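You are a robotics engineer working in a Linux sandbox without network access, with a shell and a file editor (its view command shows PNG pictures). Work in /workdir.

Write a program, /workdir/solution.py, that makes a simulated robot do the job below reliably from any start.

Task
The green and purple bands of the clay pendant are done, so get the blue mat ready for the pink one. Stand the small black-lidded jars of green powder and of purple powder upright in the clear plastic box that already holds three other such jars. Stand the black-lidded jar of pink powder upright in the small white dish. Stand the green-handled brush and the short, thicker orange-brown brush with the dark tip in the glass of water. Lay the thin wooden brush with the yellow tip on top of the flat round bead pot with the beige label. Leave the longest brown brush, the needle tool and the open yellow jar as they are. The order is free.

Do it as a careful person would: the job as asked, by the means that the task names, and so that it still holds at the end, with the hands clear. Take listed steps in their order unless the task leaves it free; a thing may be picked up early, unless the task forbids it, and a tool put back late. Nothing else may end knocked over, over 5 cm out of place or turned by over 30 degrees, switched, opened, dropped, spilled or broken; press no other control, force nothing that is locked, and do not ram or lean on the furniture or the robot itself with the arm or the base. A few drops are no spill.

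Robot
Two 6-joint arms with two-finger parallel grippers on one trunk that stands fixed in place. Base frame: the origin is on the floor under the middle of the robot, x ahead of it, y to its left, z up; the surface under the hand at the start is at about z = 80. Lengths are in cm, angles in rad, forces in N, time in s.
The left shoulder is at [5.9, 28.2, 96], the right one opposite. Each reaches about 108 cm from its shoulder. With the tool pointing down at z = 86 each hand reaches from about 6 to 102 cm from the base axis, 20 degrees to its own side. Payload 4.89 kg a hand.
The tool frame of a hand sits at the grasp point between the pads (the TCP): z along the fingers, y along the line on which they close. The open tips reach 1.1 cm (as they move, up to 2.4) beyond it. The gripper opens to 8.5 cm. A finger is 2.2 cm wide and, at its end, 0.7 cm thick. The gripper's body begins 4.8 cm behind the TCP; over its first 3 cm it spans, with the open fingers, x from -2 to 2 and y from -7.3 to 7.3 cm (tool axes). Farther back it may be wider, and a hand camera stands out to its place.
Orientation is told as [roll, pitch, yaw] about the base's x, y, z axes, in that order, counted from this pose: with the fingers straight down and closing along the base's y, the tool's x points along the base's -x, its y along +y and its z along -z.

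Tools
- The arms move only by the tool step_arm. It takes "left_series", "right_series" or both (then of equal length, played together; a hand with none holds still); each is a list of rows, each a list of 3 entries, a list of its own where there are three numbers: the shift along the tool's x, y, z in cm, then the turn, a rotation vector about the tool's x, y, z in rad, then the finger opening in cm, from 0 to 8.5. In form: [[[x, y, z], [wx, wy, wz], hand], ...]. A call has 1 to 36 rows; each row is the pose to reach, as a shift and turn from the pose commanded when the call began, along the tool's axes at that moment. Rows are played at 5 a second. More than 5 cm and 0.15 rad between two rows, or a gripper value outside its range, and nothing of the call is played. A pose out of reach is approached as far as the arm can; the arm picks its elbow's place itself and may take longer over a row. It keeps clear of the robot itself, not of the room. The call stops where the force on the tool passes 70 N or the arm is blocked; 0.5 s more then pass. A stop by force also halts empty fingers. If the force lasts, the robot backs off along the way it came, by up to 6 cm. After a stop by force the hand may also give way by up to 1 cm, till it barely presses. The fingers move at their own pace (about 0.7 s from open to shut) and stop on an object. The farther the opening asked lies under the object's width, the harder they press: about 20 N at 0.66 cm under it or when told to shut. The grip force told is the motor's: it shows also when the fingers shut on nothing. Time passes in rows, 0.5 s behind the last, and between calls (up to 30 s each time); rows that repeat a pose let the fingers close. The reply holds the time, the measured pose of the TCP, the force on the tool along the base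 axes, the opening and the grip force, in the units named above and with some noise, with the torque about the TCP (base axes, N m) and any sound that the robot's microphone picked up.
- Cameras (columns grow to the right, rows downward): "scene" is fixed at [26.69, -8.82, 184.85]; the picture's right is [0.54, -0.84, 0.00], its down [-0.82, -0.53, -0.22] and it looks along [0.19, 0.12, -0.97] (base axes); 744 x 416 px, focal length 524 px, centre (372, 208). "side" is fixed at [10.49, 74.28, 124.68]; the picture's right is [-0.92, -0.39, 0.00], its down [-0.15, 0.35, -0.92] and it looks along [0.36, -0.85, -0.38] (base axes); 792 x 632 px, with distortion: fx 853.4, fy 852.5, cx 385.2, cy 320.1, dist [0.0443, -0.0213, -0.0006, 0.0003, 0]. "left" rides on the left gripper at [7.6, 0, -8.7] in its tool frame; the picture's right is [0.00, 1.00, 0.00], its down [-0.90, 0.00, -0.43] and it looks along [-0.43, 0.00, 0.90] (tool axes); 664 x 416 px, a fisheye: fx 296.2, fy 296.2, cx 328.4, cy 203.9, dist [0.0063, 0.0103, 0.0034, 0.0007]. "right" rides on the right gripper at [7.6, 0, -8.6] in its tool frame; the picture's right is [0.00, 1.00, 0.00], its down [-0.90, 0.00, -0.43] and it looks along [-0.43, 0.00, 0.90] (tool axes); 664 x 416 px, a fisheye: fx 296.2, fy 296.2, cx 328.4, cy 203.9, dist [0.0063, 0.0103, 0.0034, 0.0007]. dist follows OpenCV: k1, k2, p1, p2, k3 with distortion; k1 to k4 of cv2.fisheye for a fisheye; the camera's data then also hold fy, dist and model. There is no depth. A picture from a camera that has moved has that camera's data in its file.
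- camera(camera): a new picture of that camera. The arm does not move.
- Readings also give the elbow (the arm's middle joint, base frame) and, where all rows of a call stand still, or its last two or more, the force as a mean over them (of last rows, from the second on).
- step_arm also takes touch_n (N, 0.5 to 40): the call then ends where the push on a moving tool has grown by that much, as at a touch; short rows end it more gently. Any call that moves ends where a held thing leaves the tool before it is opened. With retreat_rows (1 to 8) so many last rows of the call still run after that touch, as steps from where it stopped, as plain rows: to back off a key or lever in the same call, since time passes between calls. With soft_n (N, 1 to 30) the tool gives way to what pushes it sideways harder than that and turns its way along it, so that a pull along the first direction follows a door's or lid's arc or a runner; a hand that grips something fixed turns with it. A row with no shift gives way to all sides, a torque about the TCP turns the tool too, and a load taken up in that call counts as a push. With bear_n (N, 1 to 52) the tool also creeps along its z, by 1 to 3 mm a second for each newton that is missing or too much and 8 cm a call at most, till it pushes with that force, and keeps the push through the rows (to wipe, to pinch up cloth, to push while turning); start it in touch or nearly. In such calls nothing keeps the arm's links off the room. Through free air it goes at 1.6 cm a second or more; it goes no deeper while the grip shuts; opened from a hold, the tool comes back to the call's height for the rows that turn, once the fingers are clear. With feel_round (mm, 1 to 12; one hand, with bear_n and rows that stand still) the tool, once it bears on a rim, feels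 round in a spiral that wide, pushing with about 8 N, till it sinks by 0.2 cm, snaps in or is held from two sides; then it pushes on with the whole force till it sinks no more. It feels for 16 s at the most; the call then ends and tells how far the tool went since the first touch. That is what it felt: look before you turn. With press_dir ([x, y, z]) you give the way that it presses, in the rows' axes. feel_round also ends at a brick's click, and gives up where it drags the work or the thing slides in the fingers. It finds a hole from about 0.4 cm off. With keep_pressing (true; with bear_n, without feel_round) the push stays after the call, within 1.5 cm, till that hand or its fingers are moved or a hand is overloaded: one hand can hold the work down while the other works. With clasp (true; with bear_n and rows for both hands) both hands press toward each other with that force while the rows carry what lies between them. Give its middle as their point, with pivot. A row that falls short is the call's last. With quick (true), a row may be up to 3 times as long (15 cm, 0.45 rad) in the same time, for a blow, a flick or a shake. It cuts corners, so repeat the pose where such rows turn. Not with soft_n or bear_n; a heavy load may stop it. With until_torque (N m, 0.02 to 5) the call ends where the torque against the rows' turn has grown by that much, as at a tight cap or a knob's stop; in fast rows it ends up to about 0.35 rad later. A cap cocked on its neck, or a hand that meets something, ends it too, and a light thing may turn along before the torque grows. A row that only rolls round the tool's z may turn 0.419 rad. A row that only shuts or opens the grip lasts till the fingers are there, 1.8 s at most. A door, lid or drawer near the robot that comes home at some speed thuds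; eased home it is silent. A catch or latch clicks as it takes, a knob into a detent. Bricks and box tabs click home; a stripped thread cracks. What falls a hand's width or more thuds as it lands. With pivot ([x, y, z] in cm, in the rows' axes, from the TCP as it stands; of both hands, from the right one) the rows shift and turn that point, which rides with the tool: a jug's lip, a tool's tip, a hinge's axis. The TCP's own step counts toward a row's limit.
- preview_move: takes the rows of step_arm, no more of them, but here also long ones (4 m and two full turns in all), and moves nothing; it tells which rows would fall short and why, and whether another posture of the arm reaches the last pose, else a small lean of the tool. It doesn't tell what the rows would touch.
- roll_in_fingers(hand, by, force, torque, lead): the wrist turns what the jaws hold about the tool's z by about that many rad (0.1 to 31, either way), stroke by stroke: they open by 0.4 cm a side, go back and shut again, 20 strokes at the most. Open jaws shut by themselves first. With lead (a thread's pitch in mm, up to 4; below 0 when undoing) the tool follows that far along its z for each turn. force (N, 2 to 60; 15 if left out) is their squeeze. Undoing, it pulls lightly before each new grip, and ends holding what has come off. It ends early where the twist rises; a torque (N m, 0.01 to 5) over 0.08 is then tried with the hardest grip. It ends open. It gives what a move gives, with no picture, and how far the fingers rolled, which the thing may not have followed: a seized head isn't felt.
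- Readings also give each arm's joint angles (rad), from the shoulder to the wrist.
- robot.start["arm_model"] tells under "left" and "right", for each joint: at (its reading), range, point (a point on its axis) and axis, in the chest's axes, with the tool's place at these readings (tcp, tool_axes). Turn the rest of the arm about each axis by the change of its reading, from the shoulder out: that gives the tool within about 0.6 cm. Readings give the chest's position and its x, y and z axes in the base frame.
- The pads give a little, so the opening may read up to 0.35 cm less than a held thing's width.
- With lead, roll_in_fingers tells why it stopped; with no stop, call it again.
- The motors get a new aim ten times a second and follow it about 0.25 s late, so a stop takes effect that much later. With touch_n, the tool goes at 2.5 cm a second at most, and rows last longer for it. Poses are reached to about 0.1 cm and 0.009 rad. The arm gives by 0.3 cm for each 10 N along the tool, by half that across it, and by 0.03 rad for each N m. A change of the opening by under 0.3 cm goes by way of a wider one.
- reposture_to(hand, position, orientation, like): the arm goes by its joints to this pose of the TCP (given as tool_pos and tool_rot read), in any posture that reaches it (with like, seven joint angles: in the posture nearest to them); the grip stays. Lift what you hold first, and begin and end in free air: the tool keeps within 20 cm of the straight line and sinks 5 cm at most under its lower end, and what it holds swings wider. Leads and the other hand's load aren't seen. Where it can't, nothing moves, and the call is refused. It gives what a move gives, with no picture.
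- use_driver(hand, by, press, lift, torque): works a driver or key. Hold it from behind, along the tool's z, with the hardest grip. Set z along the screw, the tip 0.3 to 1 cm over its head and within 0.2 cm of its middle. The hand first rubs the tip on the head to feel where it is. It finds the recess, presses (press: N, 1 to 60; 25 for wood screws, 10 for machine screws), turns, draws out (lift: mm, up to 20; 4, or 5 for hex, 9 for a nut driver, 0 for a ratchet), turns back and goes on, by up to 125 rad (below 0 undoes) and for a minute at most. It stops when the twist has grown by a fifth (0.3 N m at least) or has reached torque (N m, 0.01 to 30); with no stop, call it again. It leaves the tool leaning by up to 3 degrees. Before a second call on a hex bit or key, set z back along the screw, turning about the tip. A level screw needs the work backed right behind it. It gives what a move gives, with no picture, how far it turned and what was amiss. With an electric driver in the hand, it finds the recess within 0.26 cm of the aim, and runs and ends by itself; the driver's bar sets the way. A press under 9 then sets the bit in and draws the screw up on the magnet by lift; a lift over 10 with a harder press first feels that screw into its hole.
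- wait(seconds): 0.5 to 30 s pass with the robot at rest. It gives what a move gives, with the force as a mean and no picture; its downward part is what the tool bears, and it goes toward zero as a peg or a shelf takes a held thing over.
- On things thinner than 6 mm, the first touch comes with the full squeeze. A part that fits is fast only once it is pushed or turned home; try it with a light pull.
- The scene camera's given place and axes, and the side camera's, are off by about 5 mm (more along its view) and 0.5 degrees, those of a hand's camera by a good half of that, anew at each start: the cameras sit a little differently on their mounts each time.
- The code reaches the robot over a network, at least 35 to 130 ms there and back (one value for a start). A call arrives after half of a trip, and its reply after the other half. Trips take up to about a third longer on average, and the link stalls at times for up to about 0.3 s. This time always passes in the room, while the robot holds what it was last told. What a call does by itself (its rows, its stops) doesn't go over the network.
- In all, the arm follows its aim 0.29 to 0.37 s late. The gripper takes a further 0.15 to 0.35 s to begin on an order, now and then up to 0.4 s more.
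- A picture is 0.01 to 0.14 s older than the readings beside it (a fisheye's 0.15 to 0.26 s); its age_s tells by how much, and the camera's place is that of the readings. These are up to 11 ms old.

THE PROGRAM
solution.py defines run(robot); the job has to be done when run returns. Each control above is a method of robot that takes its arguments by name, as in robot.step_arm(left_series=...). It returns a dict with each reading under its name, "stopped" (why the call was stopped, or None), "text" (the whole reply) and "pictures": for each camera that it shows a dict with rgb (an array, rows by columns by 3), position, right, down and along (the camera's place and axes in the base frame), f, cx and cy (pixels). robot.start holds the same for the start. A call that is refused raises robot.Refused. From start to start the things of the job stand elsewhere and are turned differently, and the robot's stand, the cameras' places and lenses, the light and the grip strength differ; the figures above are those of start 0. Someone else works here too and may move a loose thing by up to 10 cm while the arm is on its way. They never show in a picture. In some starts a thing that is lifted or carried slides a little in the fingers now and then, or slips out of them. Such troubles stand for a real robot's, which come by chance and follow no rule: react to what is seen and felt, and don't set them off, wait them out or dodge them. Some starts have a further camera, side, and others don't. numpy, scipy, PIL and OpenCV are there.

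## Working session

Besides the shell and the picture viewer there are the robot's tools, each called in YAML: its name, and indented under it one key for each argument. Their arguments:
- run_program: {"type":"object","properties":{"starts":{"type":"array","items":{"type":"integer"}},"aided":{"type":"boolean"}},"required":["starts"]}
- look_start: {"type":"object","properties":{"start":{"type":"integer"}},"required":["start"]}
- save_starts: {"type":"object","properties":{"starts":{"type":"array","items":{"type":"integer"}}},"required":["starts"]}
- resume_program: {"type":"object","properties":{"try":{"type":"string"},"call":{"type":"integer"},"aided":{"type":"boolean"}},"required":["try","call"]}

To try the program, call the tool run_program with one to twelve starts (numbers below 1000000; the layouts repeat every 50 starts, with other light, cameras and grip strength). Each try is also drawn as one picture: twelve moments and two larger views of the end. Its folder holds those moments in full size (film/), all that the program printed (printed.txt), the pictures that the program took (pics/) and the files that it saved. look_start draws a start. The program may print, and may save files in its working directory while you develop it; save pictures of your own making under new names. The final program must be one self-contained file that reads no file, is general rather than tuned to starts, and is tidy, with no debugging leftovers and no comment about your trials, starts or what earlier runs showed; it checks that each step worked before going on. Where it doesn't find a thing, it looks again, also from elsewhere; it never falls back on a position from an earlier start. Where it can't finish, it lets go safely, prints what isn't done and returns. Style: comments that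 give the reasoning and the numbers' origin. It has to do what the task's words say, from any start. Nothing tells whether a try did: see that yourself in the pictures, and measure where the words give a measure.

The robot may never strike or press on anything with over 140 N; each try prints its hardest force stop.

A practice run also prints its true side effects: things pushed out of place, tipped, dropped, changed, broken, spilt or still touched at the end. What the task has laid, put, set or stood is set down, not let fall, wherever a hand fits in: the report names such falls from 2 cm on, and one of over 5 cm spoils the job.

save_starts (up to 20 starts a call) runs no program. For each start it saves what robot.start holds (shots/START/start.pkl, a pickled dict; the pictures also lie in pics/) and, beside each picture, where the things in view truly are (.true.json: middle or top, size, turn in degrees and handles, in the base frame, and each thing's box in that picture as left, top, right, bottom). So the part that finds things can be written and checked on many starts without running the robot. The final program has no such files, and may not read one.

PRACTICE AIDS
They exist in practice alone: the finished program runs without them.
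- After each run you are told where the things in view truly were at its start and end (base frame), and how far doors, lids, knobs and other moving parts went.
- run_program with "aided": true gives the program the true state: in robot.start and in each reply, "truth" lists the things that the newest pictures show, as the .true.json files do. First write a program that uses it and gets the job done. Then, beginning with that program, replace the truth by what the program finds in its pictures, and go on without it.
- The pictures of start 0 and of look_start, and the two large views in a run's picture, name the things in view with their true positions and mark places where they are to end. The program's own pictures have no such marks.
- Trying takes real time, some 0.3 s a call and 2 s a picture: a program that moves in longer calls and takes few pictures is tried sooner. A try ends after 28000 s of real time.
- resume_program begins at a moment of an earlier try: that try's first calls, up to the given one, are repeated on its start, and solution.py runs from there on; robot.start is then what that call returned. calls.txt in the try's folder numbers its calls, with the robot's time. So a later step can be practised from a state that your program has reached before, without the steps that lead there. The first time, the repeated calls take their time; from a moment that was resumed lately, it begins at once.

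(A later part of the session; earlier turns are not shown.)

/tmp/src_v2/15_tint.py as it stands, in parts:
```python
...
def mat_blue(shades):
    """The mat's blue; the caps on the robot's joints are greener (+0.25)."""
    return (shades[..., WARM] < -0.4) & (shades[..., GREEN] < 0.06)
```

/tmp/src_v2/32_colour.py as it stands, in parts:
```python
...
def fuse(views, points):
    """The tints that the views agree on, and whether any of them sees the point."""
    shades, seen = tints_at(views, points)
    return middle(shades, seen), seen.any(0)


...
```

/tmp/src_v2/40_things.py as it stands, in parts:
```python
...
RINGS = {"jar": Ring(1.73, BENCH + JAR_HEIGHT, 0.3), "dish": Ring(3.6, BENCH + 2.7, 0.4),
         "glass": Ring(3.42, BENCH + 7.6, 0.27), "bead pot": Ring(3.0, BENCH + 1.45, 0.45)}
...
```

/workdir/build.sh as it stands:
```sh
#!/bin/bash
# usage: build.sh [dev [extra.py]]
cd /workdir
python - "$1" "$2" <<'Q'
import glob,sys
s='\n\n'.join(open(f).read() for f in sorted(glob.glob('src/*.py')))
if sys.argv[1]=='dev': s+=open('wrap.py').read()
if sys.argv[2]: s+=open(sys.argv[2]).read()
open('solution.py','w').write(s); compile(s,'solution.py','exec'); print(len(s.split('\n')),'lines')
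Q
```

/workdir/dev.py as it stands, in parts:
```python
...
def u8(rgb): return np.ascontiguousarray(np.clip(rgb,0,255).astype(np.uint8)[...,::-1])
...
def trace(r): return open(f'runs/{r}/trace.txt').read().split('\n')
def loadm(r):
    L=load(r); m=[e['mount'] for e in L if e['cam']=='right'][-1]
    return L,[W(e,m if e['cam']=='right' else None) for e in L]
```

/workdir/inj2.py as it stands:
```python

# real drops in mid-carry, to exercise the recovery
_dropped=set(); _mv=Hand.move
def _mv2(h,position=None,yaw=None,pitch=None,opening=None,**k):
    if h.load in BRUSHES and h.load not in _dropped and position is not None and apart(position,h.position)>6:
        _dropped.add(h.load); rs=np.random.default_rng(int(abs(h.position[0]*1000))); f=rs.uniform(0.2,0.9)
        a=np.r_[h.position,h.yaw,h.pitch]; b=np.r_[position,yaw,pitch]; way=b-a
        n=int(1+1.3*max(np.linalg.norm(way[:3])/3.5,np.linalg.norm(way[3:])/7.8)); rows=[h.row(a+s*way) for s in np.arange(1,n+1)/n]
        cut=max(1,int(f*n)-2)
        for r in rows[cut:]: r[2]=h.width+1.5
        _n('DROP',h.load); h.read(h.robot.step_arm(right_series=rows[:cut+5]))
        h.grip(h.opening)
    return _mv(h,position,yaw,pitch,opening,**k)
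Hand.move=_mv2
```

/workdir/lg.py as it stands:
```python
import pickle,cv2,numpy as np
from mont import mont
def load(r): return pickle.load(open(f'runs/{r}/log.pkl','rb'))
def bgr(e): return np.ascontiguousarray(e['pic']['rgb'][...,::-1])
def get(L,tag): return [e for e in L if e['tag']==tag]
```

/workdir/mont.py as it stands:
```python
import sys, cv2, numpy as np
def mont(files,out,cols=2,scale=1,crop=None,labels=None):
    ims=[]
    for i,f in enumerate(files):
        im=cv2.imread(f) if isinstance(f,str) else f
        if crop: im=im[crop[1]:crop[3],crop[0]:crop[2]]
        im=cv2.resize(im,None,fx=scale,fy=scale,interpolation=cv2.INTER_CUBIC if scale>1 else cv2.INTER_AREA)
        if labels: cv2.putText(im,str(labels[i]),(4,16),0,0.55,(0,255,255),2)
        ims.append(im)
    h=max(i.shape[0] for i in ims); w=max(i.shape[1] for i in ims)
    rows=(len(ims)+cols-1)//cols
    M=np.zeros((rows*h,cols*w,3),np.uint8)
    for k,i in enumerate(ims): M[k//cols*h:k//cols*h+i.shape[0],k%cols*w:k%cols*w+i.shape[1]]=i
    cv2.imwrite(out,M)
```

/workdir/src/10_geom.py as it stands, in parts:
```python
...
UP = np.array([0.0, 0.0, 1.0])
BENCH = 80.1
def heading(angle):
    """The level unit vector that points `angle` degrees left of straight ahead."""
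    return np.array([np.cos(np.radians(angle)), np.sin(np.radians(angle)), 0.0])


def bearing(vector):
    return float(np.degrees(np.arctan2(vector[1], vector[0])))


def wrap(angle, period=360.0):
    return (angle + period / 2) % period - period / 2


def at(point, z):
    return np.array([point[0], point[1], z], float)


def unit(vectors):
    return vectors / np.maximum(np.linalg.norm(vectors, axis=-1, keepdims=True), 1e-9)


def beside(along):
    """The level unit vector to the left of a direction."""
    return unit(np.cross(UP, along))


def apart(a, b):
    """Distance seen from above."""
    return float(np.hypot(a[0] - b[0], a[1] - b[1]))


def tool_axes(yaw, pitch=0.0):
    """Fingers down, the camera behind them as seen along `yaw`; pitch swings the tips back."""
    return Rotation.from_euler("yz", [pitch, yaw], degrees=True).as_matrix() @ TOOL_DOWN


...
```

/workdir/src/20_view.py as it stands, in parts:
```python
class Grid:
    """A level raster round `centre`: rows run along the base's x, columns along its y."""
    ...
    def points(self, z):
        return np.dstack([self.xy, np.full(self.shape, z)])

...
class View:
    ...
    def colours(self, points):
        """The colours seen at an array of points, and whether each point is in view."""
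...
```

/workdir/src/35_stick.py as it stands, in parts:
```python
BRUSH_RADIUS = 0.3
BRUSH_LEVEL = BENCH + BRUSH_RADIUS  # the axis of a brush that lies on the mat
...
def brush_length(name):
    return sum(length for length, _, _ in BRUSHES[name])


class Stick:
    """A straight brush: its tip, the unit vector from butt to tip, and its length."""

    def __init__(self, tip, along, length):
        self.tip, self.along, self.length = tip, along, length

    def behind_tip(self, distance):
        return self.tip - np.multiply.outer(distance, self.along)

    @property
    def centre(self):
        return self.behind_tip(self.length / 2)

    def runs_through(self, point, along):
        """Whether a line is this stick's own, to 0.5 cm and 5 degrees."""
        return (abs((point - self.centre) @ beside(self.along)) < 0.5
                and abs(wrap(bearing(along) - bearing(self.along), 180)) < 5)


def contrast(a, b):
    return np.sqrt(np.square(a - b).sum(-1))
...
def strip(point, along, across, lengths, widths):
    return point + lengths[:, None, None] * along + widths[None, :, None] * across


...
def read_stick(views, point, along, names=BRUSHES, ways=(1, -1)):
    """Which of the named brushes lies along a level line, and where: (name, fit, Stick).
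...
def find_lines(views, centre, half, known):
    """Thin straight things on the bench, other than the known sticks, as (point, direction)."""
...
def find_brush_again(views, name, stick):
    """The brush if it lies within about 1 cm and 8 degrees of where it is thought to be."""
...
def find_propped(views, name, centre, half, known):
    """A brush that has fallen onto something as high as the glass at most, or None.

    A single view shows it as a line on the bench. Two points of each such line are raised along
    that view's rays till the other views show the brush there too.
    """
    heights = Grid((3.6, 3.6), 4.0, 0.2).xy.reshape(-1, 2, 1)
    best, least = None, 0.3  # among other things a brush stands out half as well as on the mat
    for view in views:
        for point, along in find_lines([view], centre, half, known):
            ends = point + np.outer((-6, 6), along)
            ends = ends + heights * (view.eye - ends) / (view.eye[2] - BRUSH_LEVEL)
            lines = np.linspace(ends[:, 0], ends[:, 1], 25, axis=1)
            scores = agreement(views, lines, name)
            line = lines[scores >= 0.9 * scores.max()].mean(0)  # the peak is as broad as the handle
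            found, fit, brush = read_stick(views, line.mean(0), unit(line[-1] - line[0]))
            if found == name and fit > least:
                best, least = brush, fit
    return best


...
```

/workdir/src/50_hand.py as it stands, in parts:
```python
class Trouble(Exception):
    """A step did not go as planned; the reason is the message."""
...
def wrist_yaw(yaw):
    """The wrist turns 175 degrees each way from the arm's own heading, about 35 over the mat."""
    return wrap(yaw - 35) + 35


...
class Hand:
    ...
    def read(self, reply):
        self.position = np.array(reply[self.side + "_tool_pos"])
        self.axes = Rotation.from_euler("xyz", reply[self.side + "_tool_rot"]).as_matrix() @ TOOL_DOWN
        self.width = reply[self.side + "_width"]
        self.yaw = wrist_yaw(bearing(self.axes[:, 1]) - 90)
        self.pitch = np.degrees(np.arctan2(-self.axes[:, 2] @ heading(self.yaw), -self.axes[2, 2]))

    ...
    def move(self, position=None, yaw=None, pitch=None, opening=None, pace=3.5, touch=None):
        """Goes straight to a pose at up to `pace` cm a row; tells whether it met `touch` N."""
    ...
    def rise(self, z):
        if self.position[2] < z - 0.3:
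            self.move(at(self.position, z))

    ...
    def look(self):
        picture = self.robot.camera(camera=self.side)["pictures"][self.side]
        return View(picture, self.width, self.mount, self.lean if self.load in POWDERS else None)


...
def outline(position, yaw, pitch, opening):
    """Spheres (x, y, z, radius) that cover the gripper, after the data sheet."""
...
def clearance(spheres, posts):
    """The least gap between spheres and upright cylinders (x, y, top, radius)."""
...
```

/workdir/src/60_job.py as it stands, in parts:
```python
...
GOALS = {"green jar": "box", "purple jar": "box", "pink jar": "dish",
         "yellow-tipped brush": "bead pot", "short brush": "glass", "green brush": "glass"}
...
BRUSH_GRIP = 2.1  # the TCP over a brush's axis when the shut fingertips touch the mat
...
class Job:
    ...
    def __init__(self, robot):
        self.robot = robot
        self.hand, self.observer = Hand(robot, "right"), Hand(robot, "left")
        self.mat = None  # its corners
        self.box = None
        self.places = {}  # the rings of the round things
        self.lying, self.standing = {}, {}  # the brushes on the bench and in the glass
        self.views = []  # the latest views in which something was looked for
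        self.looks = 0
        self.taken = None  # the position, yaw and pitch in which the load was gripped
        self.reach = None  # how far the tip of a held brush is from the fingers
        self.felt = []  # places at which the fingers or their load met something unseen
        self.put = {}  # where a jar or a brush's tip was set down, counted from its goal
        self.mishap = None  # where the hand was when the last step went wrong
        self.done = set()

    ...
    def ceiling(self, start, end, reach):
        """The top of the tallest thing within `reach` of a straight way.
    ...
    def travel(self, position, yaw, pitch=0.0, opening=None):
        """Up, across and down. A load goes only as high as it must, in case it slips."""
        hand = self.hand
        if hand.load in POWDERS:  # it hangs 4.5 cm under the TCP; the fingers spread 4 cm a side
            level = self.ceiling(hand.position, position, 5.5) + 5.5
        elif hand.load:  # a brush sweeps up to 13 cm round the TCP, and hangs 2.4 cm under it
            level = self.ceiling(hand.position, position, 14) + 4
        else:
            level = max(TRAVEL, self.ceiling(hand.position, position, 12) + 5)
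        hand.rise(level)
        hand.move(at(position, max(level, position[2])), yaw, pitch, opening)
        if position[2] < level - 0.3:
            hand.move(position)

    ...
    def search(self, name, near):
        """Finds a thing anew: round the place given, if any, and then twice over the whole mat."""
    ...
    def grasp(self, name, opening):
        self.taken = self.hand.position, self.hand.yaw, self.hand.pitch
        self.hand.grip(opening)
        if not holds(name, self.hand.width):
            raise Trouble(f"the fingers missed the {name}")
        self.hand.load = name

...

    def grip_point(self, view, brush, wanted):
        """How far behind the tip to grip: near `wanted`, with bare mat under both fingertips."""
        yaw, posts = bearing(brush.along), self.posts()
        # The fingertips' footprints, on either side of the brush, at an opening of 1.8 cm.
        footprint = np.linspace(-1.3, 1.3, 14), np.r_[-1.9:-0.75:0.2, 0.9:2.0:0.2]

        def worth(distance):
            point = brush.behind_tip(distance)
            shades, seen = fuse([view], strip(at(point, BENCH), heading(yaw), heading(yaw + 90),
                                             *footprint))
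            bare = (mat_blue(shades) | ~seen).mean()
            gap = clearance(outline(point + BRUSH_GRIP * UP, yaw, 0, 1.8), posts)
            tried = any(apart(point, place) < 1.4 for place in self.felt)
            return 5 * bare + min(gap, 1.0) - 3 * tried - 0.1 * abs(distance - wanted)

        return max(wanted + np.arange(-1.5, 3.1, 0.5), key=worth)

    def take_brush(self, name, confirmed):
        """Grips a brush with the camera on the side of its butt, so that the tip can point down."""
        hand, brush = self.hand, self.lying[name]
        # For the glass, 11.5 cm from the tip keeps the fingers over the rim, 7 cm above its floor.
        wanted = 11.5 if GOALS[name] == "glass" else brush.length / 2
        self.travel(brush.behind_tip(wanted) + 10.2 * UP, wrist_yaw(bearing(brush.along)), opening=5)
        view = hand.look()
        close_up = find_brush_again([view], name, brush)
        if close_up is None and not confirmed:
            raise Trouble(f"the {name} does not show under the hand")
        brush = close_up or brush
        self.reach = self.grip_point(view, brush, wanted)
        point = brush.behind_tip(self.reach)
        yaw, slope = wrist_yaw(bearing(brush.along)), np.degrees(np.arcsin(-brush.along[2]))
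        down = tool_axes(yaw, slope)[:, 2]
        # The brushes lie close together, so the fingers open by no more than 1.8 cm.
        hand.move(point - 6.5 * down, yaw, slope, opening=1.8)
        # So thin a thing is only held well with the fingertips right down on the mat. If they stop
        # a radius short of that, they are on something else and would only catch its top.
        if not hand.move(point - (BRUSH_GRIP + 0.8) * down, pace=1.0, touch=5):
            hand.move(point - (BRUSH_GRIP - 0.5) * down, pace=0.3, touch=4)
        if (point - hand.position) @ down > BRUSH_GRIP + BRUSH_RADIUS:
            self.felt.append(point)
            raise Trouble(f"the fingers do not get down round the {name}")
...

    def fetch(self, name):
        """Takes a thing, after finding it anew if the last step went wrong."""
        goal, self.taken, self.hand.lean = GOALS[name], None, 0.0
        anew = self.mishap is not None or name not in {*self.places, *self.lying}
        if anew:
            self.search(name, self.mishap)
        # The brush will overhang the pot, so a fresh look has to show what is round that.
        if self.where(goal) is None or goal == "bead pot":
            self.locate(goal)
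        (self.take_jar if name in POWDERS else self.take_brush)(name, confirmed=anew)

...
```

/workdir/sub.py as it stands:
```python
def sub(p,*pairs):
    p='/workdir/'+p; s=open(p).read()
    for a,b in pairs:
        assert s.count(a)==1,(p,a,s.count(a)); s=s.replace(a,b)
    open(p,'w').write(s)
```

run_program:
  starts: [52,55,58,66]
  aided: true

```text
start 52: the program ran to its end; ended at 1461 s after 592 calls; force stops 0; side effects: brush used on the floor; water cup was pushed out of place; brush short was dropped, not set down; something was spilt; picture: runs/019_start52/film.png
truly, at the start (base frame, cm): green mica jar middle [60.0, -8.0, 81.8], turned 35.0 degrees; clear pigment box top [68.9, -25.6, 80.1], turned -116.0 degrees; purple mica jar middle [55.3, 24.9, 81.8], turned 92.0 degrees; pink mica jar middle [60.5, 18.1, 81.8], turned 28.0 degrees; mixing dish top [45.6, 25.2, 80.5], turned -12.0 degrees; thin paint brush middle [47.4, 6.7, 80.4], turned -69.0 degrees; water cup top [44.5, -6.9, 80.6], turned -90.0 degrees; round paint brush middle [41.2, 6.5, 80.4], turned 92.0 degrees; bead pot middle [57.2, 1.6, 80.7], turned 67.0 degrees; short paint brush middle [44.2, 4.5, 80.4], turned -79.0 degrees; green mica jar lid middle [60.0, -8.0, 83.0], turned 35.0 degrees; gold mica jar lid middle [63.8, -26.5, 83.0], turned -13.0 degrees; silver mica jar lid middle [67.3, -22.1, 81.9], turned 163.0 degrees; silver mica jar middle [66.9, -23.3, 81.9], turned 163.0 degrees; purple mica jar lid middle [55.3, 24.9, 83.0], turned 92.0 degrees; gold mica jar middle [63.8, -26.5, 81.8], turned -13.0 degrees
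truly, at the end (base frame, cm): green mica jar middle [72.0, -25.9, 81.8], turned 25.0 degrees; clear pigment box top [68.9, -25.7, 80.1], turned -116.0 degrees; purple mica jar middle [71.7, -21.4, 81.8], turned 142.0 degrees; pink mica jar middle [45.7, 25.2, 82.2], turned 28.0 degrees; mixing dish top [45.6, 25.1, 80.5], turned -12.0 degrees; thin paint brush middle [40.2, -7.9, 87.9], turned 1.0 degrees; water cup top [43.2, -8.0, 80.6], turned -129.0 degrees; round paint brush middle [28.1, -7.0, 0.3], turned -128.0 degrees; bead pot middle [57.3, 1.5, 80.7], turned 67.0 degrees; short paint brush middle [40.4, -7.1, 88.0], turned -1.0 degrees; glaze pot lid middle [58.0, -45.5, 84.3], turned 166.0 degrees; paper wipe middle [46.8, -52.8, 80.6]; clay scrap middle [54.0, -34.4, 84.6], turned 168.0 degrees; glaze pot middle [58.0, -45.5, 82.3], turned 166.0 degrees; clear plastic bag middle [53.8, -34.3, 84.5]; clay scrap middle [53.8, -34.6, 83.9], turned -124.0 degrees
Trouble: the yellow-tipped brush slipped out of the fingers.
Trouble: the fingers missed the yellow-tipped brush.
Trouble: the yellow-tipped brush is not to be seen.
Trouble: the short brush slipped out of the fingers.
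Trouble: the fingers do not get down round the short brush.
Trouble: the fingers do not get down round the short brush.
Trouble: the fingers do not get down round the short brush.
Trouble: the fingers do not get down round the short brush.
Trouble: the green brush slipped out of the fingers.
Trouble: the yellow-tipped brush is not to be seen.
Trouble: the short brush does not show under the hand.
Trouble: the fingers do not get down round the short brush.
Trouble: the yellow-tipped brush is not to be seen.
Not done: the yellow-tipped brush is not at the bead pot.

start 55: the program ran to its end; ended at 1407 s after 650 calls; force stops 0; side effects: brush used was dropped, not set down; brush short was dropped, not set down; picture: runs/019_start55/film.png
truly, at the start (base frame, cm): green mica jar middle [60.0, -3.0, 81.8], turned 35.0 degrees; clear pigment box top [68.9, -20.6, 80.1], turned -116.0 degrees; purple mica jar middle [55.3, 29.9, 81.8], turned 92.0 degrees; pink mica jar middle [60.5, 23.1, 81.8], turned 28.0 degrees; mixing dish top [44.6, 30.7, 80.5], turned -32.0 degrees; thin paint brush middle [47.4, 11.7, 80.4], turned -69.0 degrees; water cup top [44.5, -1.9, 80.7], turned -90.0 degrees; round paint brush middle [41.2, 11.5, 80.4], turned 92.0 degrees; bead pot middle [57.2, 6.6, 80.7], turned 67.0 degrees; short paint brush middle [44.2, 9.5, 80.4], turned -79.0 degrees; gold mica jar lid middle [63.8, -21.5, 83.0], turned -13.0 degrees; clay scrap middle [54.0, -29.4, 84.6], turned 168.0 degrees; clear plastic bag middle [53.8, -29.3, 84.5]; clay scrap middle [53.8, -29.6, 83.9], turned -124.0 degrees; clay scrap middle [54.2, -29.3, 83.2], turned -170.0 degrees; gold mica jar middle [63.8, -21.5, 81.8], turned -13.0 degrees
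truly, at the end (base frame, cm): green mica jar middle [72.2, -20.9, 81.8], turned 25.0 degrees; clear pigment box top [68.9, -20.6, 80.1], turned -116.0 degrees; purple mica jar middle [72.0, -16.9, 81.8], turned 156.0 degrees; pink mica jar middle [44.6, 30.6, 82.2], turned 30.0 degrees; mixing dish top [44.6, 30.7, 80.5], turned -32.0 degrees; thin paint brush middle [41.6, -2.0, 88.0], turned -1.0 degrees; water cup top [44.5, -1.9, 80.6], turned -90.0 degrees; round paint brush middle [57.2, 7.2, 81.8], turned 95.0 degrees; bead pot middle [57.2, 6.6, 80.7], turned 67.0 degrees; short paint brush middle [41.7, -1.3, 87.9], turned 1.0 degrees; paper wipe middle [46.8, -47.8, 80.6]; glaze pot lid middle [58.0, -40.5, 84.3], turned 166.0 degrees; round clay blank middle [46.8, -59.2, 80.7], turned -90.0 degrees; glaze pot middle [58.0, -40.5, 82.3], turned 166.0 degrees; baking tile middle [50.0, -62.5, 80.3], turned -87.0 degrees; oval clay ornament middle [52.8, -65.5, 80.7], turned -80.0 degrees
Trouble: the yellow-tipped brush slipped out of the fingers.
Trouble: the fingers do not get down round the yellow-tipped brush.
Trouble: the fingers do not get down round the yellow-tipped brush.
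Trouble: the fingers do not get down round the yellow-tipped brush.
Trouble: the fingers do not get down round the yellow-tipped brush.
Trouble: the short brush does not show under the hand.
Trouble: the fingers do not get down round the short brush.
Trouble: the fingers do not get down round the short brush.
Trouble: the fingers do not get down round the short brush.
Trouble: the fingers missed the short brush.
Trouble: the green brush slipped out of the fingers.
Trouble: the green brush slipped out of the fingers.
Trouble: the yellow-tipped brush does not show under the hand.
Trouble: the fingers do not get down round the yellow-tipped brush.
Trouble: the fingers do not get down round the yellow-tipped brush.
Trouble: the fingers missed the yellow-tipped brush.
Trouble: the fingers do not get down round the yellow-tipped brush.
Trouble: the short brush does not show under the hand.
Trouble: the short brush slipped out of the fingers.
Trouble: the fingers do not get down round the yellow-tipped brush.

start 58: the program ran to its end; ended at 617 s after 303 calls; force stops 0; side effects: none; picture: runs/019_start58/film.png
truly, at the start (base frame, cm): green mica jar middle [55.0, -3.0, 81.8], turned 35.0 degrees; clear pigment box top [63.9, -20.6, 80.1], turned -116.0 degrees; purple mica jar middle [50.3, 29.9, 81.8], turned 92.0 degrees; pink mica jar middle [55.5, 23.1, 81.8], turned 28.0 degrees; mixing dish top [39.7, 30.5, 80.5], turned 164.0 degrees; thin paint brush middle [42.4, 11.7, 80.4], turned -69.0 degrees; water cup top [39.5, -1.9, 80.7], turned -90.0 degrees; round paint brush middle [36.2, 11.5, 80.4], turned 92.0 degrees; bead pot middle [52.2, 6.6, 80.7], turned 67.0 degrees; short paint brush middle [39.2, 9.5, 80.4], turned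 -79.0 degrees; purple mica jar lid middle [50.3, 29.9, 83.0], turned 92.0 degrees; pink mica jar lid middle [55.5, 23.1, 83.0], turned 28.0 degrees; green mica jar lid middle [55.0, -3.0, 83.0], turned 35.0 degrees; mixing dish middle [39.7, 30.5, 81.5], turned 164.0 degrees; oval clay pendant middle [45.0, 22.3, 80.3], turned -60.0 degrees; gold mica jar lid middle [58.8, -21.5, 83.0], turned -13.0 degrees
truly, at the end (base frame, cm): green mica jar middle [67.1, -20.6, 81.8], turned 26.0 degrees; clear pigment box top [63.9, -20.6, 80.1], turned -116.0 degrees; purple mica jar middle [66.6, -16.3, 81.8], turned 142.0 degrees; pink mica jar middle [39.7, 30.5, 82.2], turned 29.0 degrees; mixing dish top [39.7, 30.5, 80.5], turned 164.0 degrees; thin paint brush middle [36.6, -1.4, 88.0], turned -1.0 degrees; water cup top [39.5, -1.9, 80.6], turned -90.0 degrees; round paint brush middle [52.2, 6.9, 81.8], turned 95.0 degrees; bead pot middle [52.2, 6.6, 80.7], turned 67.0 degrees; short paint brush middle [36.7, -2.0, 87.8], turned 0.0 degrees; glaze pot lid middle [53.0, -40.5, 84.3], turned 166.0 degrees; paper wipe middle [41.8, -47.8, 80.6]; glaze pot middle [53.0, -40.5, 82.3], turned 166.0 degrees; round clay blank middle [41.8, -59.2, 80.7], turned -90.0 degrees; baking tile middle [45.0, -62.5, 80.3], turned -87.0 degrees; clay scrap middle [49.0, -29.4, 84.6], turned 168.0 degrees
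Trouble: the yellow-tipped brush slipped out of the fingers.
Trouble: the short brush slipped out of the fingers.
Trouble: the green brush does not show under the hand.
Trouble: the green brush slipped out of the fingers.

start 66: the program ran to its end; ended at 638 s after 292 calls; force stops 0; side effects: none; picture: runs/019_start66/film.png
truly, at the start (base frame, cm): green mica jar middle [65.0, -8.0, 81.8], turned 35.0 degrees; clear pigment box top [73.9, -25.7, 80.1], turned -116.0 degrees; purple mica jar middle [60.3, 24.9, 81.8], turned 92.0 degrees; pink mica jar middle [65.5, 18.1, 81.8], turned 28.0 degrees; mixing dish top [51.1, 26.1, 80.5], turned 84.0 degrees; thin paint brush middle [52.4, 6.7, 80.4], turned -69.0 degrees; water cup top [49.5, -6.9, 80.7], turned -90.0 degrees; round paint brush middle [46.2, 6.5, 80.4], turned 92.0 degrees; bead pot middle [62.2, 1.6, 80.7], turned 67.0 degrees; short paint brush middle [49.2, 4.5, 80.4], turned -79.0 degrees; gold mica jar lid middle [68.8, -26.5, 83.0], turned -13.0 degrees; clay scrap middle [59.0, -34.4, 84.6], turned 168.0 degrees; clear plastic bag middle [58.8, -34.3, 84.5]; gold mica jar middle [68.8, -26.5, 81.8], turned -13.0 degrees; silver mica jar middle [71.9, -23.3, 81.9], turned 163.0 degrees; clay scrap middle [58.8, -34.6, 83.9], turned -124.0 degrees
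truly, at the end (base frame, cm): green mica jar middle [77.0, -26.2, 81.8], turned 24.0 degrees; clear pigment box top [73.9, -25.7, 80.1], turned -116.0 degrees; purple mica jar middle [76.5, -21.8, 81.8], turned 142.0 degrees; pink mica jar middle [51.1, 26.1, 82.2], turned 28.0 degrees; mixing dish top [51.1, 26.1, 80.5], turned 84.0 degrees; thin paint brush middle [46.6, -6.1, 88.0], turned -2.0 degrees; water cup top [49.5, -6.9, 80.6], turned -90.0 degrees; round paint brush middle [62.2, 1.9, 81.8], turned 95.0 degrees; bead pot middle [62.2, 1.6, 80.7], turned 67.0 degrees; short paint brush middle [46.8, -6.8, 87.8], turned 0.0 degrees; paper wipe middle [51.8, -52.8, 80.6]; glaze pot lid middle [63.0, -45.5, 84.3], turned 166.0 degrees; clay scrap middle [59.0, -34.4, 84.6], turned 168.0 degrees; round clay blank middle [51.8, -64.2, 80.7], turned -90.0 degrees; clear plastic bag middle [58.8, -34.3, 84.5]; clay scrap middle [58.8, -34.6, 83.9], turned -124.0 degrees
Trouble: the yellow-tipped brush slipped out of the fingers.
Trouble: the short brush slipped out of the fingers.
Trouble: the green brush slipped out of the fingers.
```

```bash
cd /workdir && cat > tg.sh <<'E'
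#!/bin/bash
# tg.sh run from n : only truth, troubles, touches and finds
grep -A100000 -m1 "$2" runs/$1/trace.txt | sed 's/^ *//' | grep "^TRUTH\|^DROP\|^! [it]\|TOUCH\|force\|^= find_propped\|^= grip_point\|^> take\|^= in_place\|^> into\|^> onto" | sed 's/\[\[v[0-9 v]*\]//; s/ paint brush//; s/Stick(c=\([^]]*\]\) tip=[^]]*\]/\1/g; s/^= find_propped.*->/propped/; s/ dict_values.*\])//; s/ F \[.*\]//; s/^= grip_point \[ v[0-9]*/grip/' | head -$3 | cut -c1-110
E
chmod +x tg.sh; ./tg.sh 019_start52 DROP 75
```

```text
DROP yellow-tipped brush
TRUTH round [49.  5. 81.] yaw 95.0 tilt 4
= in_place [ yellow-tipped brush] -> False (0.0s)
= in_place [ yellow-tipped brush] -> False (0.0s)
propped None (6.6s)
propped None (35.1s)
propped [57.04 29.55 80.35] yaw=-0.0 el=1 ) (35.8s)
> take_brush [ yellow-tipped brush]
grip [57.04 29.55 80.35] yaw=-0.0 el=1 ) 10.00] -> 10.00 (0.0s)
#156 r t 380.8 [57.06, 29.47, 82.54] [ 1. -0.] w 1.87 4  6 : TOUCH 
! take_brush Trouble('the fingers missed the yellow-tipped brush')
propped None (10.2s)
propped None (31.3s)
propped None (27.5s)
> take_brush [ short brush]
grip [44.27  4.11 80.4 ] yaw=-79.0 el=0 ) 11.50] -> 11.50 (0.0s)
#195 r t 525.2 [43.67, 6.63, 82.54] [  0. -79.] w 1.83 4  5 : TOUCH 
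TRUTH short [43.7  6.6 80.7] yaw -79.0 tilt 1
> into_glass [ short brush False]
TRUTH short [43.8  6.7 89.7] yaw -79.0 tilt 1
DROP short brush
TRUTH short [45.7 -3.5 81. ] yaw -17.0 tilt 44
! into_glass Trouble('the short brush slipped out of the fingers')
= in_place [ short brush] -> False (0.5s)
= in_place [ short brush] -> False (0.6s)
propped [45.82 -3.53 81.05] yaw=-16.6 el=-4 ) (7.1s)
> take_brush [ short brush]
grip [45.91 -3.56 81.06] yaw=-16.6 el=-4 ) 11.50] -> 14.00 (0.0s)
TRUTH short [45.7 -3.4 81. ] yaw -16.0 tilt 39
TRUTH brush water glass [43.7 -5.3 84.6] yaw -96.0 tilt 24
#223 r t 586.5 [40.41, -1.77, 87.84] [ -4. -16.] w 2.22 5  2 : TOUCH 
TRUTH brush water glass [44.6 -7.2 83.9] yaw -95.0 tilt 0
TRUTH long [ 49.9 -11.2  80.5] yaw -5.0 tilt 0
! take_brush Trouble('the fingers do not get down round the short brush')
= in_place [ short brush] -> False (0.5s)
= in_place [ short brush] -> False (0.5s)
propped [45.72 -3.37 80.96] yaw=-16.0 el=-4 ) (7.1s)
> take_brush [ short brush]
grip [46.2  -3.51 80.99] yaw=-15.6 el=-4 ) 11.50] -> 12.50 (0.0s)
TRUTH brush water glass [44.1 -6.  84.5] yaw -106.0 tilt 20
#248 r t 639.3 [42.29, -2.1, 88.07] [ -4. -15.] w 2.59 5  2 : TOUCH 
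TRUTH brush water glass [44.1 -6.2 84.5] yaw -106.0 tilt 18
! take_brush Trouble('the fingers do not get down round the short brush')
TRUTH brush water glass [44.2 -7.5 83.9] yaw -105.0 tilt 0
= in_place [ short brush] -> False (0.5s)
= in_place [ short brush] -> False (0.5s)
propped [45.68 -3.33 81.1 ] yaw=-15.9 el=-6 ) (6.5s)
> take_brush [ short brush]
grip [45.76 -3.4  81.11] yaw=-15.9 el=-6 ) 11.50] -> 13.50 (0.0s)
TRUTH brush water glass [43.4 -5.8 84.6] yaw -116.0 tilt 26
#273 r t 690.5 [40.73, -1.72, 87.81] [ -6. -16.] w 2.36 5  2 : TOUCH 
! take_brush Trouble('the fingers do not get down round the short brush')
TRUTH brush water glass [44.1 -7.8 83.9] yaw -112.0 tilt 0
TRUTH long [ 49.9 -13.   80.5] yaw 5.0 tilt 0
= in_place [ short brush] -> False (0.7s)
= in_place [ short brush] -> False (0.6s)
propped [45.8  -3.42 80.97] yaw=-16.2 el=-5 ) (8.6s)
> take_brush [ short brush]
grip [46.   -3.47 80.99] yaw=-15.8 el=-5 ) 11.50] -> 10.50 (0.0s)
TRUTH brush water glass [43.7 -6.4 84.6] yaw -131.0 tilt 21
#298 r t 744.1 [43.8, -2.54, 88.02] [ -5. -16.] w 2.42 5  2 : TOUCH 
! take_brush Trouble('the fingers do not get down round the short brush')
TRUTH brush water glass [43.3 -7.9 83.9] yaw -131.0 tilt 0
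= in_place [ short brush] -> False (0.5s)
= in_place [ short brush] -> False (0.5s)
> take_brush [ green brush]
grip [47.44  6.68 80.4 ] yaw=-68.6 el=0 ) 11.50] -> 11.00 (0.0s)
TRUTH thin [47.5  6.6 80.4] yaw -69.0 tilt 3
TRUTH round [49.2  4.9 80.9] yaw 95.0 tilt 7
#318 r t 778.7 [46.82, 8.49, 82.68] [  0. -69.] w 1.8 4  5 : TOUCH 
TRUTH thin [47.5  6.6 80.5] yaw -69.0 tilt 15
TRUTH round [49.2  4.9 80.8] yaw 93.0 tilt 50
TRUTH short [45.3 -3.4 81.1] yaw -16.0 tilt 46
TRUTH thin [47.5  6.6 80.4] yaw -69.0 tilt 12
TRUTH round [49.   4.8 81. ] yaw 94.0 tilt 93
```

```bash
cd /workdir && ./tg.sh 019_start55 DROP 32; grep "find_propped" runs/019_start52/trace.txt | head -1 | cut -c1-120; cat > /tmp/t3.py <<'E'
import sys,re; sys.path.insert(0,'/workdir')
from dev import *
ims=[]
for r in ('019_start52','019_start55'):
    L,Vs=loadm(r); l=[x for x in trace(r) if 'find_propped' in x or 'find_brushes' in x][0]
    n=[int(x) for x in re.findall(r'v(\d+)',l.split(']')[0])]; vs=[Vs[i] for i in n]; t=L[n[-1]]['truth']['round paint brush']; print(t['centre'],t['yaw'])
    g=Grid(t['centre'],13,0.07)
    for v in vs:
        im=u8(v.colours(g.points(BRUSH_LEVEL))[0])
        for p,a in find_lines([v],np.array(t['centre']),15,[]):
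            e=[tuple(((p+s*a)[:2]-g.origin)[::-1]/g.cell) for s in (-6,6)]; cv2.line(im,tuple(map(int,e[0])),tuple(map(int,e[1])),(0,0,255),1)
        ims.append(im)
mont(ims,'v/a.png',cols=3)
E
python /tmp/t3.py
```

```text
DROP yellow-tipped brush
TRUTH round [44.9 11.2 80.4] yaw 98.0 tilt 135
= in_place [ yellow-tipped brush] -> False (0.0s)
= in_place [ yellow-tipped brush] -> False (0.0s)
> take_brush [ yellow-tipped brush]
grip [44.86 11.4  80.4 ] yaw=98.6 el=-0 ) 10.00] -> 10.50 (0.0s)
#131 r t 271.1 [44.89, 10.91, 82.99] [ 0. 99.] w 1.8 4  4 : TOUCH 
TRUTH short [44.3  9.6 80.4] yaw -79.0 tilt 51
! take_brush Trouble('the fingers do not get down round the yellow-tipped brush')
TRUTH short [44.3  9.6 80.4] yaw -79.0 tilt 45
propped [44.98 11.28 80.55] yaw=98.6 el=-0 ) (7.8s)
> take_brush [ yellow-tipped brush]
grip [44.98 11.28 80.55] yaw=98.6 el=-0 ) 10.00] -> 12.00 (0.0s)
#151 r t 312.4 [45.37, 9.27, 83.14] [-0. 98.] w 1.79 4  4 : TOUCH 
! take_brush Trouble('the fingers do not get down round the yellow-tipped brush')
propped [44.99 11.34 80.52] yaw=98.6 el=0 ) (7.9s)
> take_brush [ yellow-tipped brush]
grip [44.99 11.34 80.52] yaw=98.6 el=0 ) 10.00] -> 9.00 (0.0s)
#171 r t 354.8 [44.96, 12.4, 83.11] [ 1. 99.] w 1.83 4  4 : TOUCH 
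! take_brush Trouble('the fingers do not get down round the yellow-tipped brush')
propped [45.01 11.13 80.55] yaw=98.7 el=-1 ) (8.5s)
> take_brush [ yellow-tipped brush]
grip [45.01 11.13 80.55] yaw=98.7 el=-1 ) 10.00] -> 10.50 (0.0s)
#191 r t 398.9 [45.32, 10.47, 83.15] [-1. 99.] w 1.81 4  4 : TOUCH 
! take_brush Trouble('the fingers do not get down round the yellow-tipped brush')
> take_brush [ short brush]
! take_brush Trouble('the short brush does not show under the hand')
propped [43.83 11.16 80.53] yaw=-80.4 el=2 ) (6.9s)
> take_brush [ short brush]
grip [44.03 10.28 80.51] yaw=-80.4 el=2 ) 11.50] -> 11.50 (0.0s)
#211 r t 445.4 [43.51, 12.77, 83.06] [  1. -80.] w 1.8 4  5 : TOUCH 
! take_brush Trouble('the fingers do not get down round the short brush')
    = find_propped [[v35 v36 v37] yellow-tipped brush [57.03  1.84 80.1 ] 15 dict_values([<<run_path>.Stick object at 0x
[49.0, 5.0, 81.0] 95.0
[44.9, 11.2, 80.4] 98.0
```

View /workdir/v/a.png

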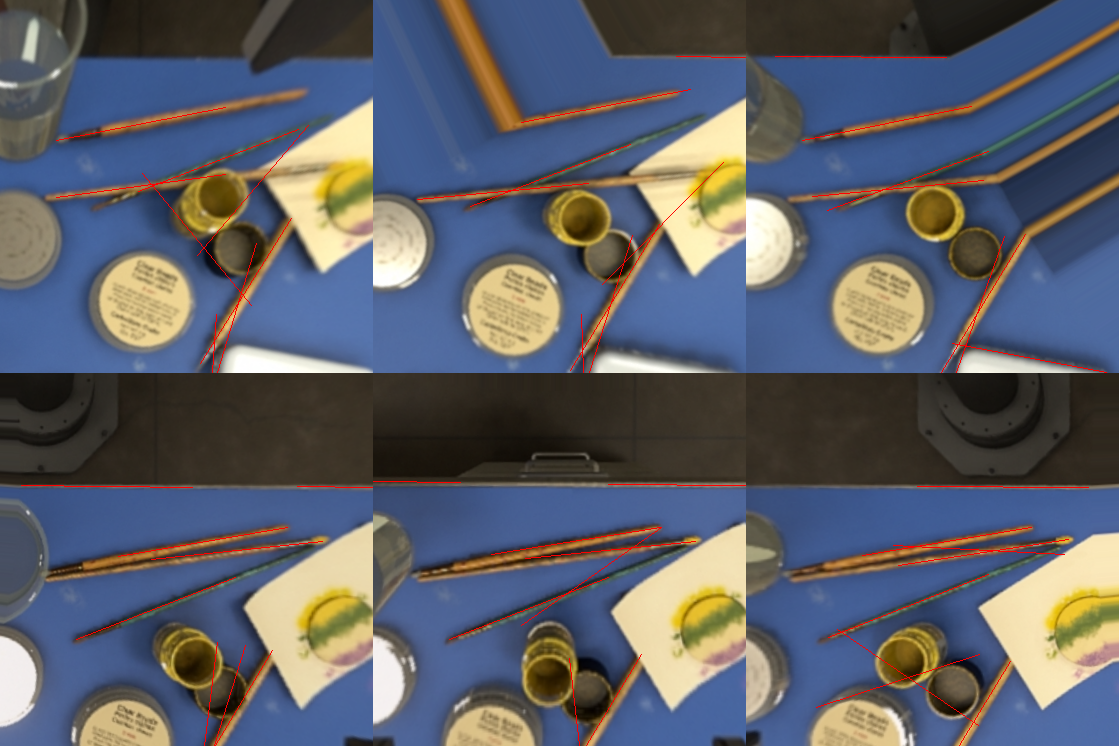

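```bash
cd /workdir && python - <<'E'
from sub import sub
s=open('src/60_job.py').read()
a=s.index('    def grip_point'); b=s.index('    def fetch')
s=s[:a]+'''    def grip_point(self, view, brush, wanted):
        """How far behind the tip to grip: in the range `wanted`, unless there is no room there."""
        yaw, posts = bearing(brush.along), self.posts()
        # What the fingertips come down on and sweep, on either side of the brush.
        footprint = np.linspace(-1.3, 1.3, 14), np.r_[-1.9:-0.6:0.2, 0.7:2.0:0.2]

        def gap(distance):
            position = brush.behind_tip(distance) + BRUSH_GRIP * UP
            return clearance(outline(position, yaw, brush.slope, 1.8), posts)

        def worth(distance):
            point = brush.behind_tip(distance)
            shades, seen = fuse([view], strip(at(point, BENCH), heading(yaw), heading(yaw + 90),
                                              *footprint))
            covered = np.tanh(5 * (seen & ~mat_blue(shades)).mean() + 0.5 * (~seen).mean())
            tried = sum(np.exp(-(apart(point, place) / 2.5) ** 2) for place in self.felt)
            return (min(gap(distance), 1.0) - 4 * covered - 4 * tried
                    - 0.1 * abs(distance - np.mean(wanted))
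                    - 1.5 * (not wanted[0] <= distance <= wanted[1]))

        # A mere brush of the gripper's side tips the glass, so such places are ruled out.
        free = [distance for distance in np.arange(0.5, brush.length, 0.5) if gap(distance) > 0.4]
        if not free:
            raise Trouble("there is no room for the hand")
        return max(free, key=worth)

    def take_brush(self, name, confirmed):
        """Grips a brush with the camera on the side of its butt, so that the tip can point down."""
        hand, brush = self.hand, self.lying[name]
        home = self.homes.setdefault(name, brush)
        # For the glass, 10 cm from the tip keeps the fingers over the rim, 7 cm above its floor.
        wanted = (10, 13) if GOALS[name] == "glass" else (8, 12)
        point = brush.behind_tip(np.mean(wanted))
        level = max(point[2] + 10, self.ceiling(point, point, 12) + 3)
        self.travel(at(point, level), wrist_yaw(bearing(brush.along)), opening=5)
        view = hand.look()
        close_up = find_brush_again([view], name, brush)
        if close_up is None and not confirmed:
            raise Trouble(f"the {name} does not show under the hand")
        brush = close_up or brush
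        self.reach = self.grip_point(view, brush, wanted)
        point, yaw = brush.behind_tip(self.reach), wrist_yaw(bearing(brush.along))
        down = tool_axes(yaw, brush.slope)[:, 2]
        # The brushes lie close together, so the fingers open by no more than 1.8 cm.
        level = max(level, self.ceiling(hand.position, point, 9) + 3)
        hand.rise(level)
        hand.move(at(point - 3 * down, level), yaw, brush.slope, opening=1.8)
        # So thin a thing is only held well with the fingertips right down on the mat. If they stop
        # a radius short of that, they are on something else and would only catch its top.
        if not hand.move(point - (BRUSH_GRIP + 0.8) * down, pace=1.0, touch=5):
            hand.move(point - (BRUSH_GRIP - 0.5) * down, pace=0.3, touch=4)
        self.felt.append(point)
        if (point - hand.position) @ down > BRUSH_GRIP + BRUSH_RADIUS:
            raise Trouble(f"the fingers do not get down round the {name}")
        self.grasp(name, 0.0)
        self.felt = []
        del self.lying[name]
        self.standing.pop(name, None)
        if "glass" in self.places:  # it widens upward, so a brush close to it is drawn away first
            away = at(brush.nearest(self.places["glass"]) - self.places["glass"], 0)
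            short = RINGS["glass"].radius + 1.3 - np.linalg.norm(away)
            if short > 0:
                hand.move(hand.position + short * unit(away) + 1.5 * UP, pace=1.0)
        if not wanted[0] <= self.reach <= wanted[1]:
            self.taken = (home.behind_tip(self.reach) + BRUSH_GRIP * UP,
                          wrist_yaw(bearing(home.along)), 0.0)
            raise Trouble(f"the {name} has to be laid in the open first, for a better grip")

'''+s[b:]
open('src/60_job.py','w').write(s)
sub('src/60_job.py',
('''        self.views = []  # the latest''','''        self.homes = {}  # where each brush lay at first, with room round it
        self.views = []  # the latest'''),
('''        elif hand.load:  # a brush sweeps up to 13 cm round the TCP, and hangs 2.4 cm under it
            level = self.ceiling(hand.position, position, 14) + 4
''','''        elif hand.load:  # a brush hangs 2.4 cm under the TCP, and its longer end sweeps round it
            sweep = max(self.reach, brush_length(hand.load) - self.reach) + 2
            level = self.ceiling(hand.position, position, sweep) + 4
'''))
sub('src/35_stick.py',
('''    def runs_through(''','''    @property
    def slope(self):
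        """In degrees; above 0 if the tip is the lower end."""
        return float(np.degrees(np.arcsin(-self.along[2])))

    def nearest(self, point):
        """The stick's point that is nearest to another, seen from above."""
        points = self.behind_tip(np.arange(0, self.length, 0.1))
        return min(points, key=lambda own: apart(own, point))

    def runs_through('''),
('''            found, fit, brush = read_stick(views, line.mean(0), unit(line[-1] - line[0]))
            if found == name and fit > least:
''','''            _, fit, brush = read_stick(views, line.mean(0), unit(line[-1] - line[0]), [name])
            if DBG is not None: DBG.append((fit, scores.max(), brush))
            if fit > least:
'''))
E
cat > /tmp/t4.py <<'E'
import sys,re; sys.path.insert(0,'/workdir')
import dev
from dev import *
from multiprocessing import Pool
NM={'short brush':'short paint brush','green brush':'thin paint brush','yellow-tipped brush':'round paint brush'}
cases=[]
for d in sorted(glob.glob('runs/018*')):
    for name,n in pickle.load(open(d+'/cases.pkl','rb')): cases.append((d[5:],name,[n,n+1,n+2],None))
for r in ('019_start52','019_start55'):
    for l in [x for x in trace(r) if '= find_propped' in x][:7:2]:
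        m=re.search(r'\[\[([v\d ]+)\] (.*? brush) \[([^\]]*)\] (\S+)',l); n=[int(x) for x in re.findall(r'\d+',m[1])]
        cases.append((r,m[2],n,np.array(m[3].split(),float)))
def one(c):
    r,name,n,cen=c; L,Vs=loadm(r); vs=[Vs[i] for i in n]; T=L[n[-1]]['truth']; t=T[NM[name]]
    cen=at(L[n[1]]['pos'],BENCH) if cen is None else cen
    O=[Stick(np.array(T[k]['centre'])+5*heading(T[k]['yaw']),heading(T[k]['yaw']),10) for k in ('long paint brush','needle tool',*NM.values()) if k in T and k!=NM[name]]
    dev.DBG=[]; find_propped(vs,name,cen,15 if len(n)==3 else np.array([22,30]),O)
    good=lambda b:abs((b.centre-t['centre'])@beside(b.along))<0.6 and abs(wrap(bearing(b.along)-t['yaw'],180))<5
    g=sorted([x for x in dev.DBG if good(x[2])],key=lambda x:-x[0])[:1]; b=sorted([x for x in dev.DBG if not good(x[2])],key=lambda x:-x[0])[:2]
    return f"{name[:6]} {len(n)} true "+' '.join('%.2f/%.2f al%.1f y%.0f'%(f,s,(k.centre-t['centre'])@k.along,wrap(bearing(k.along)-t['yaw'])) for f,s,k in g)+'  false '+' '.join('%.2f/%.2f@%s'%(f,s,np.round(k.centre).astype(int)) for f,s,k in b)
print('\n'.join(Pool(2).map(one,cases)))
E
OMP_NUM_THREADS=1 python /tmp/t4.py
```

```text
short  3 true 0.56/0.83 al0.0 y-1  false 0.18/0.35@[74  6 80] 0.15/0.46@[74  6 80]
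green  3 true 0.28/0.72 al-0.2 y-0  false 0.14/0.49@[66 15 82] 0.07/0.48@[66 15 82]
yellow 3 true 0.35/0.66 al0.4 y0  false 0.08/0.38@[55 14 87] 0.03/0.38@[55 14 86]
yellow 3 true 0.60/0.88 al0.1 y-0  false 0.18/0.65@[45  1 80] 0.16/0.38@[45  6 80]
yellow 3 true 0.37/0.70 al0.5 y-1  false 0.27/0.37@[45 16 80] 0.23/0.57@[45 16 80]
yellow 3 true 0.52/0.72 al0.1 y1  false 0.16/0.61@[74  4 80] 0.04/0.43@[57  3 82]
yellow 3 true 0.49/0.85 al0.2 y0  false 0.24/0.40@[45 20 80] 0.23/0.60@[45 20 80]
green  3 true 0.38/0.72 al0.1 y0  false 0.16/0.31@[45  5 81] 0.13/0.56@[66 16 82]
short  3 true 0.53/0.80 al-0.2 y-1  false 0.09/0.65@[55 15 81] 0.04/0.24@[40 10 80]
green  3 true 0.54/0.74 al0.1 y-0  false 0.32/0.59@[40 11 80] 0.18/0.24@[40  8 79]
yellow 3 true 0.41/0.71 al-0.1 y0  false 0.17/0.55@[69  9 80] 0.17/0.51@[54 15 82]
green  3 true 0.45/0.79 al-0.4 y0  false 0.32/0.51@[40 15 80] 0.31/0.38@[40 16 80]
yellow 3 true 0.60/0.91 al0.1 y-0  false 0.27/0.59@[40 25 80] 0.24/0.66@[40 25 80]
yellow 3 true 0.42/0.77 al-0.0 y-0  false 0.33/0.56@[52 15 85] 0.19/0.52@[69  8 80]
green  3 true 0.56/0.69 al-0.0 y-0  false 0.15/0.54@[60 15 81] 0.14/0.54@[60 15 81]
green  3 true 0.39/0.76 al0.1 y-0  false 0.30/0.44@[40 22 80] 0.13/0.53@[60 14 81]
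short  3 true 0.34/0.83 al0.1 y179  false 0.03/0.35@[48 12 81] 0.02/0.15@[45 19 92]
green  3 true 0.49/0.76 al0.1 y-0  false 0.22/0.35@[35 19 81] 0.15/0.46@[56 15 82]
yellow 3 true 0.38/0.72 al0.2 y-0  false 0.03/0.51@[40 -3 84] 0.02/0.52@[40 -4 82]
green  3 true 0.47/0.73 al0.1 y1  false 0.33/0.60@[35  3 80] 0.30/0.41@[35  5 80]
yellow 3 true 0.38/0.80 al-0.3 y0  false 0.10/0.42@[69  3 81] 0.08/0.66@[69  2 80]
yellow 6 true 0.39/0.53 al-4.7 y-0  false 0.34/0.35@[57 30 80] 0.20/0.27@[81 28 80]
yellow 6 true 0.41/0.63 al-0.9 y1  false 0.23/0.34@[58 29 80] 0.20/0.34@[57 29 80]
short  3 true 0.49/0.65 al0.1 y0  false 0.06/0.22@[40  0 80] 0.06/0.30@[63  6 81]
yellow 3 true 0.56/0.80 al0.1 y1  false 0.25/0.63@[40 24 80] 0.24/0.67@[40 25 80]
yellow 3 true 0.55/0.78 al-0.1 y1  false 0.22/0.68@[40 24 80] 0.21/0.53@[40 25 80]
short  3 true 0.46/0.82 al-0.7 y-1  false 0.24/0.64@[58 13 81] 0.20/0.52@[53 16 81]
short  3 true 0.44/0.84 al0.0 y-2  false 0.09/0.32@[40 25 80] 0.04/0.31@[40  5 80]
```

```bash
cd /workdir && python - <<'E'
from sub import sub
sub('src/35_stick.py',
('''            if DBG is not None: DBG.append((fit, scores.max(), brush))
            if fit > least:
                best, least = brush, fit
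''','''            if fit * scores.max() > least:
                best, least = brush, fit * scores.max()
'''),
('''    best, least = None, 0.3  # among other things a brush stands out half as well as on the mat
''','''    # Among other things a brush fits by 0.45 and the views agree by 0.75; the bench's edge, the
    # likeliest other line, comes to 0.25 and 0.6.
    best, least = None, 0.2
'''))
E
./build.sh dev inj2.py
```

```text
1577 lines
```

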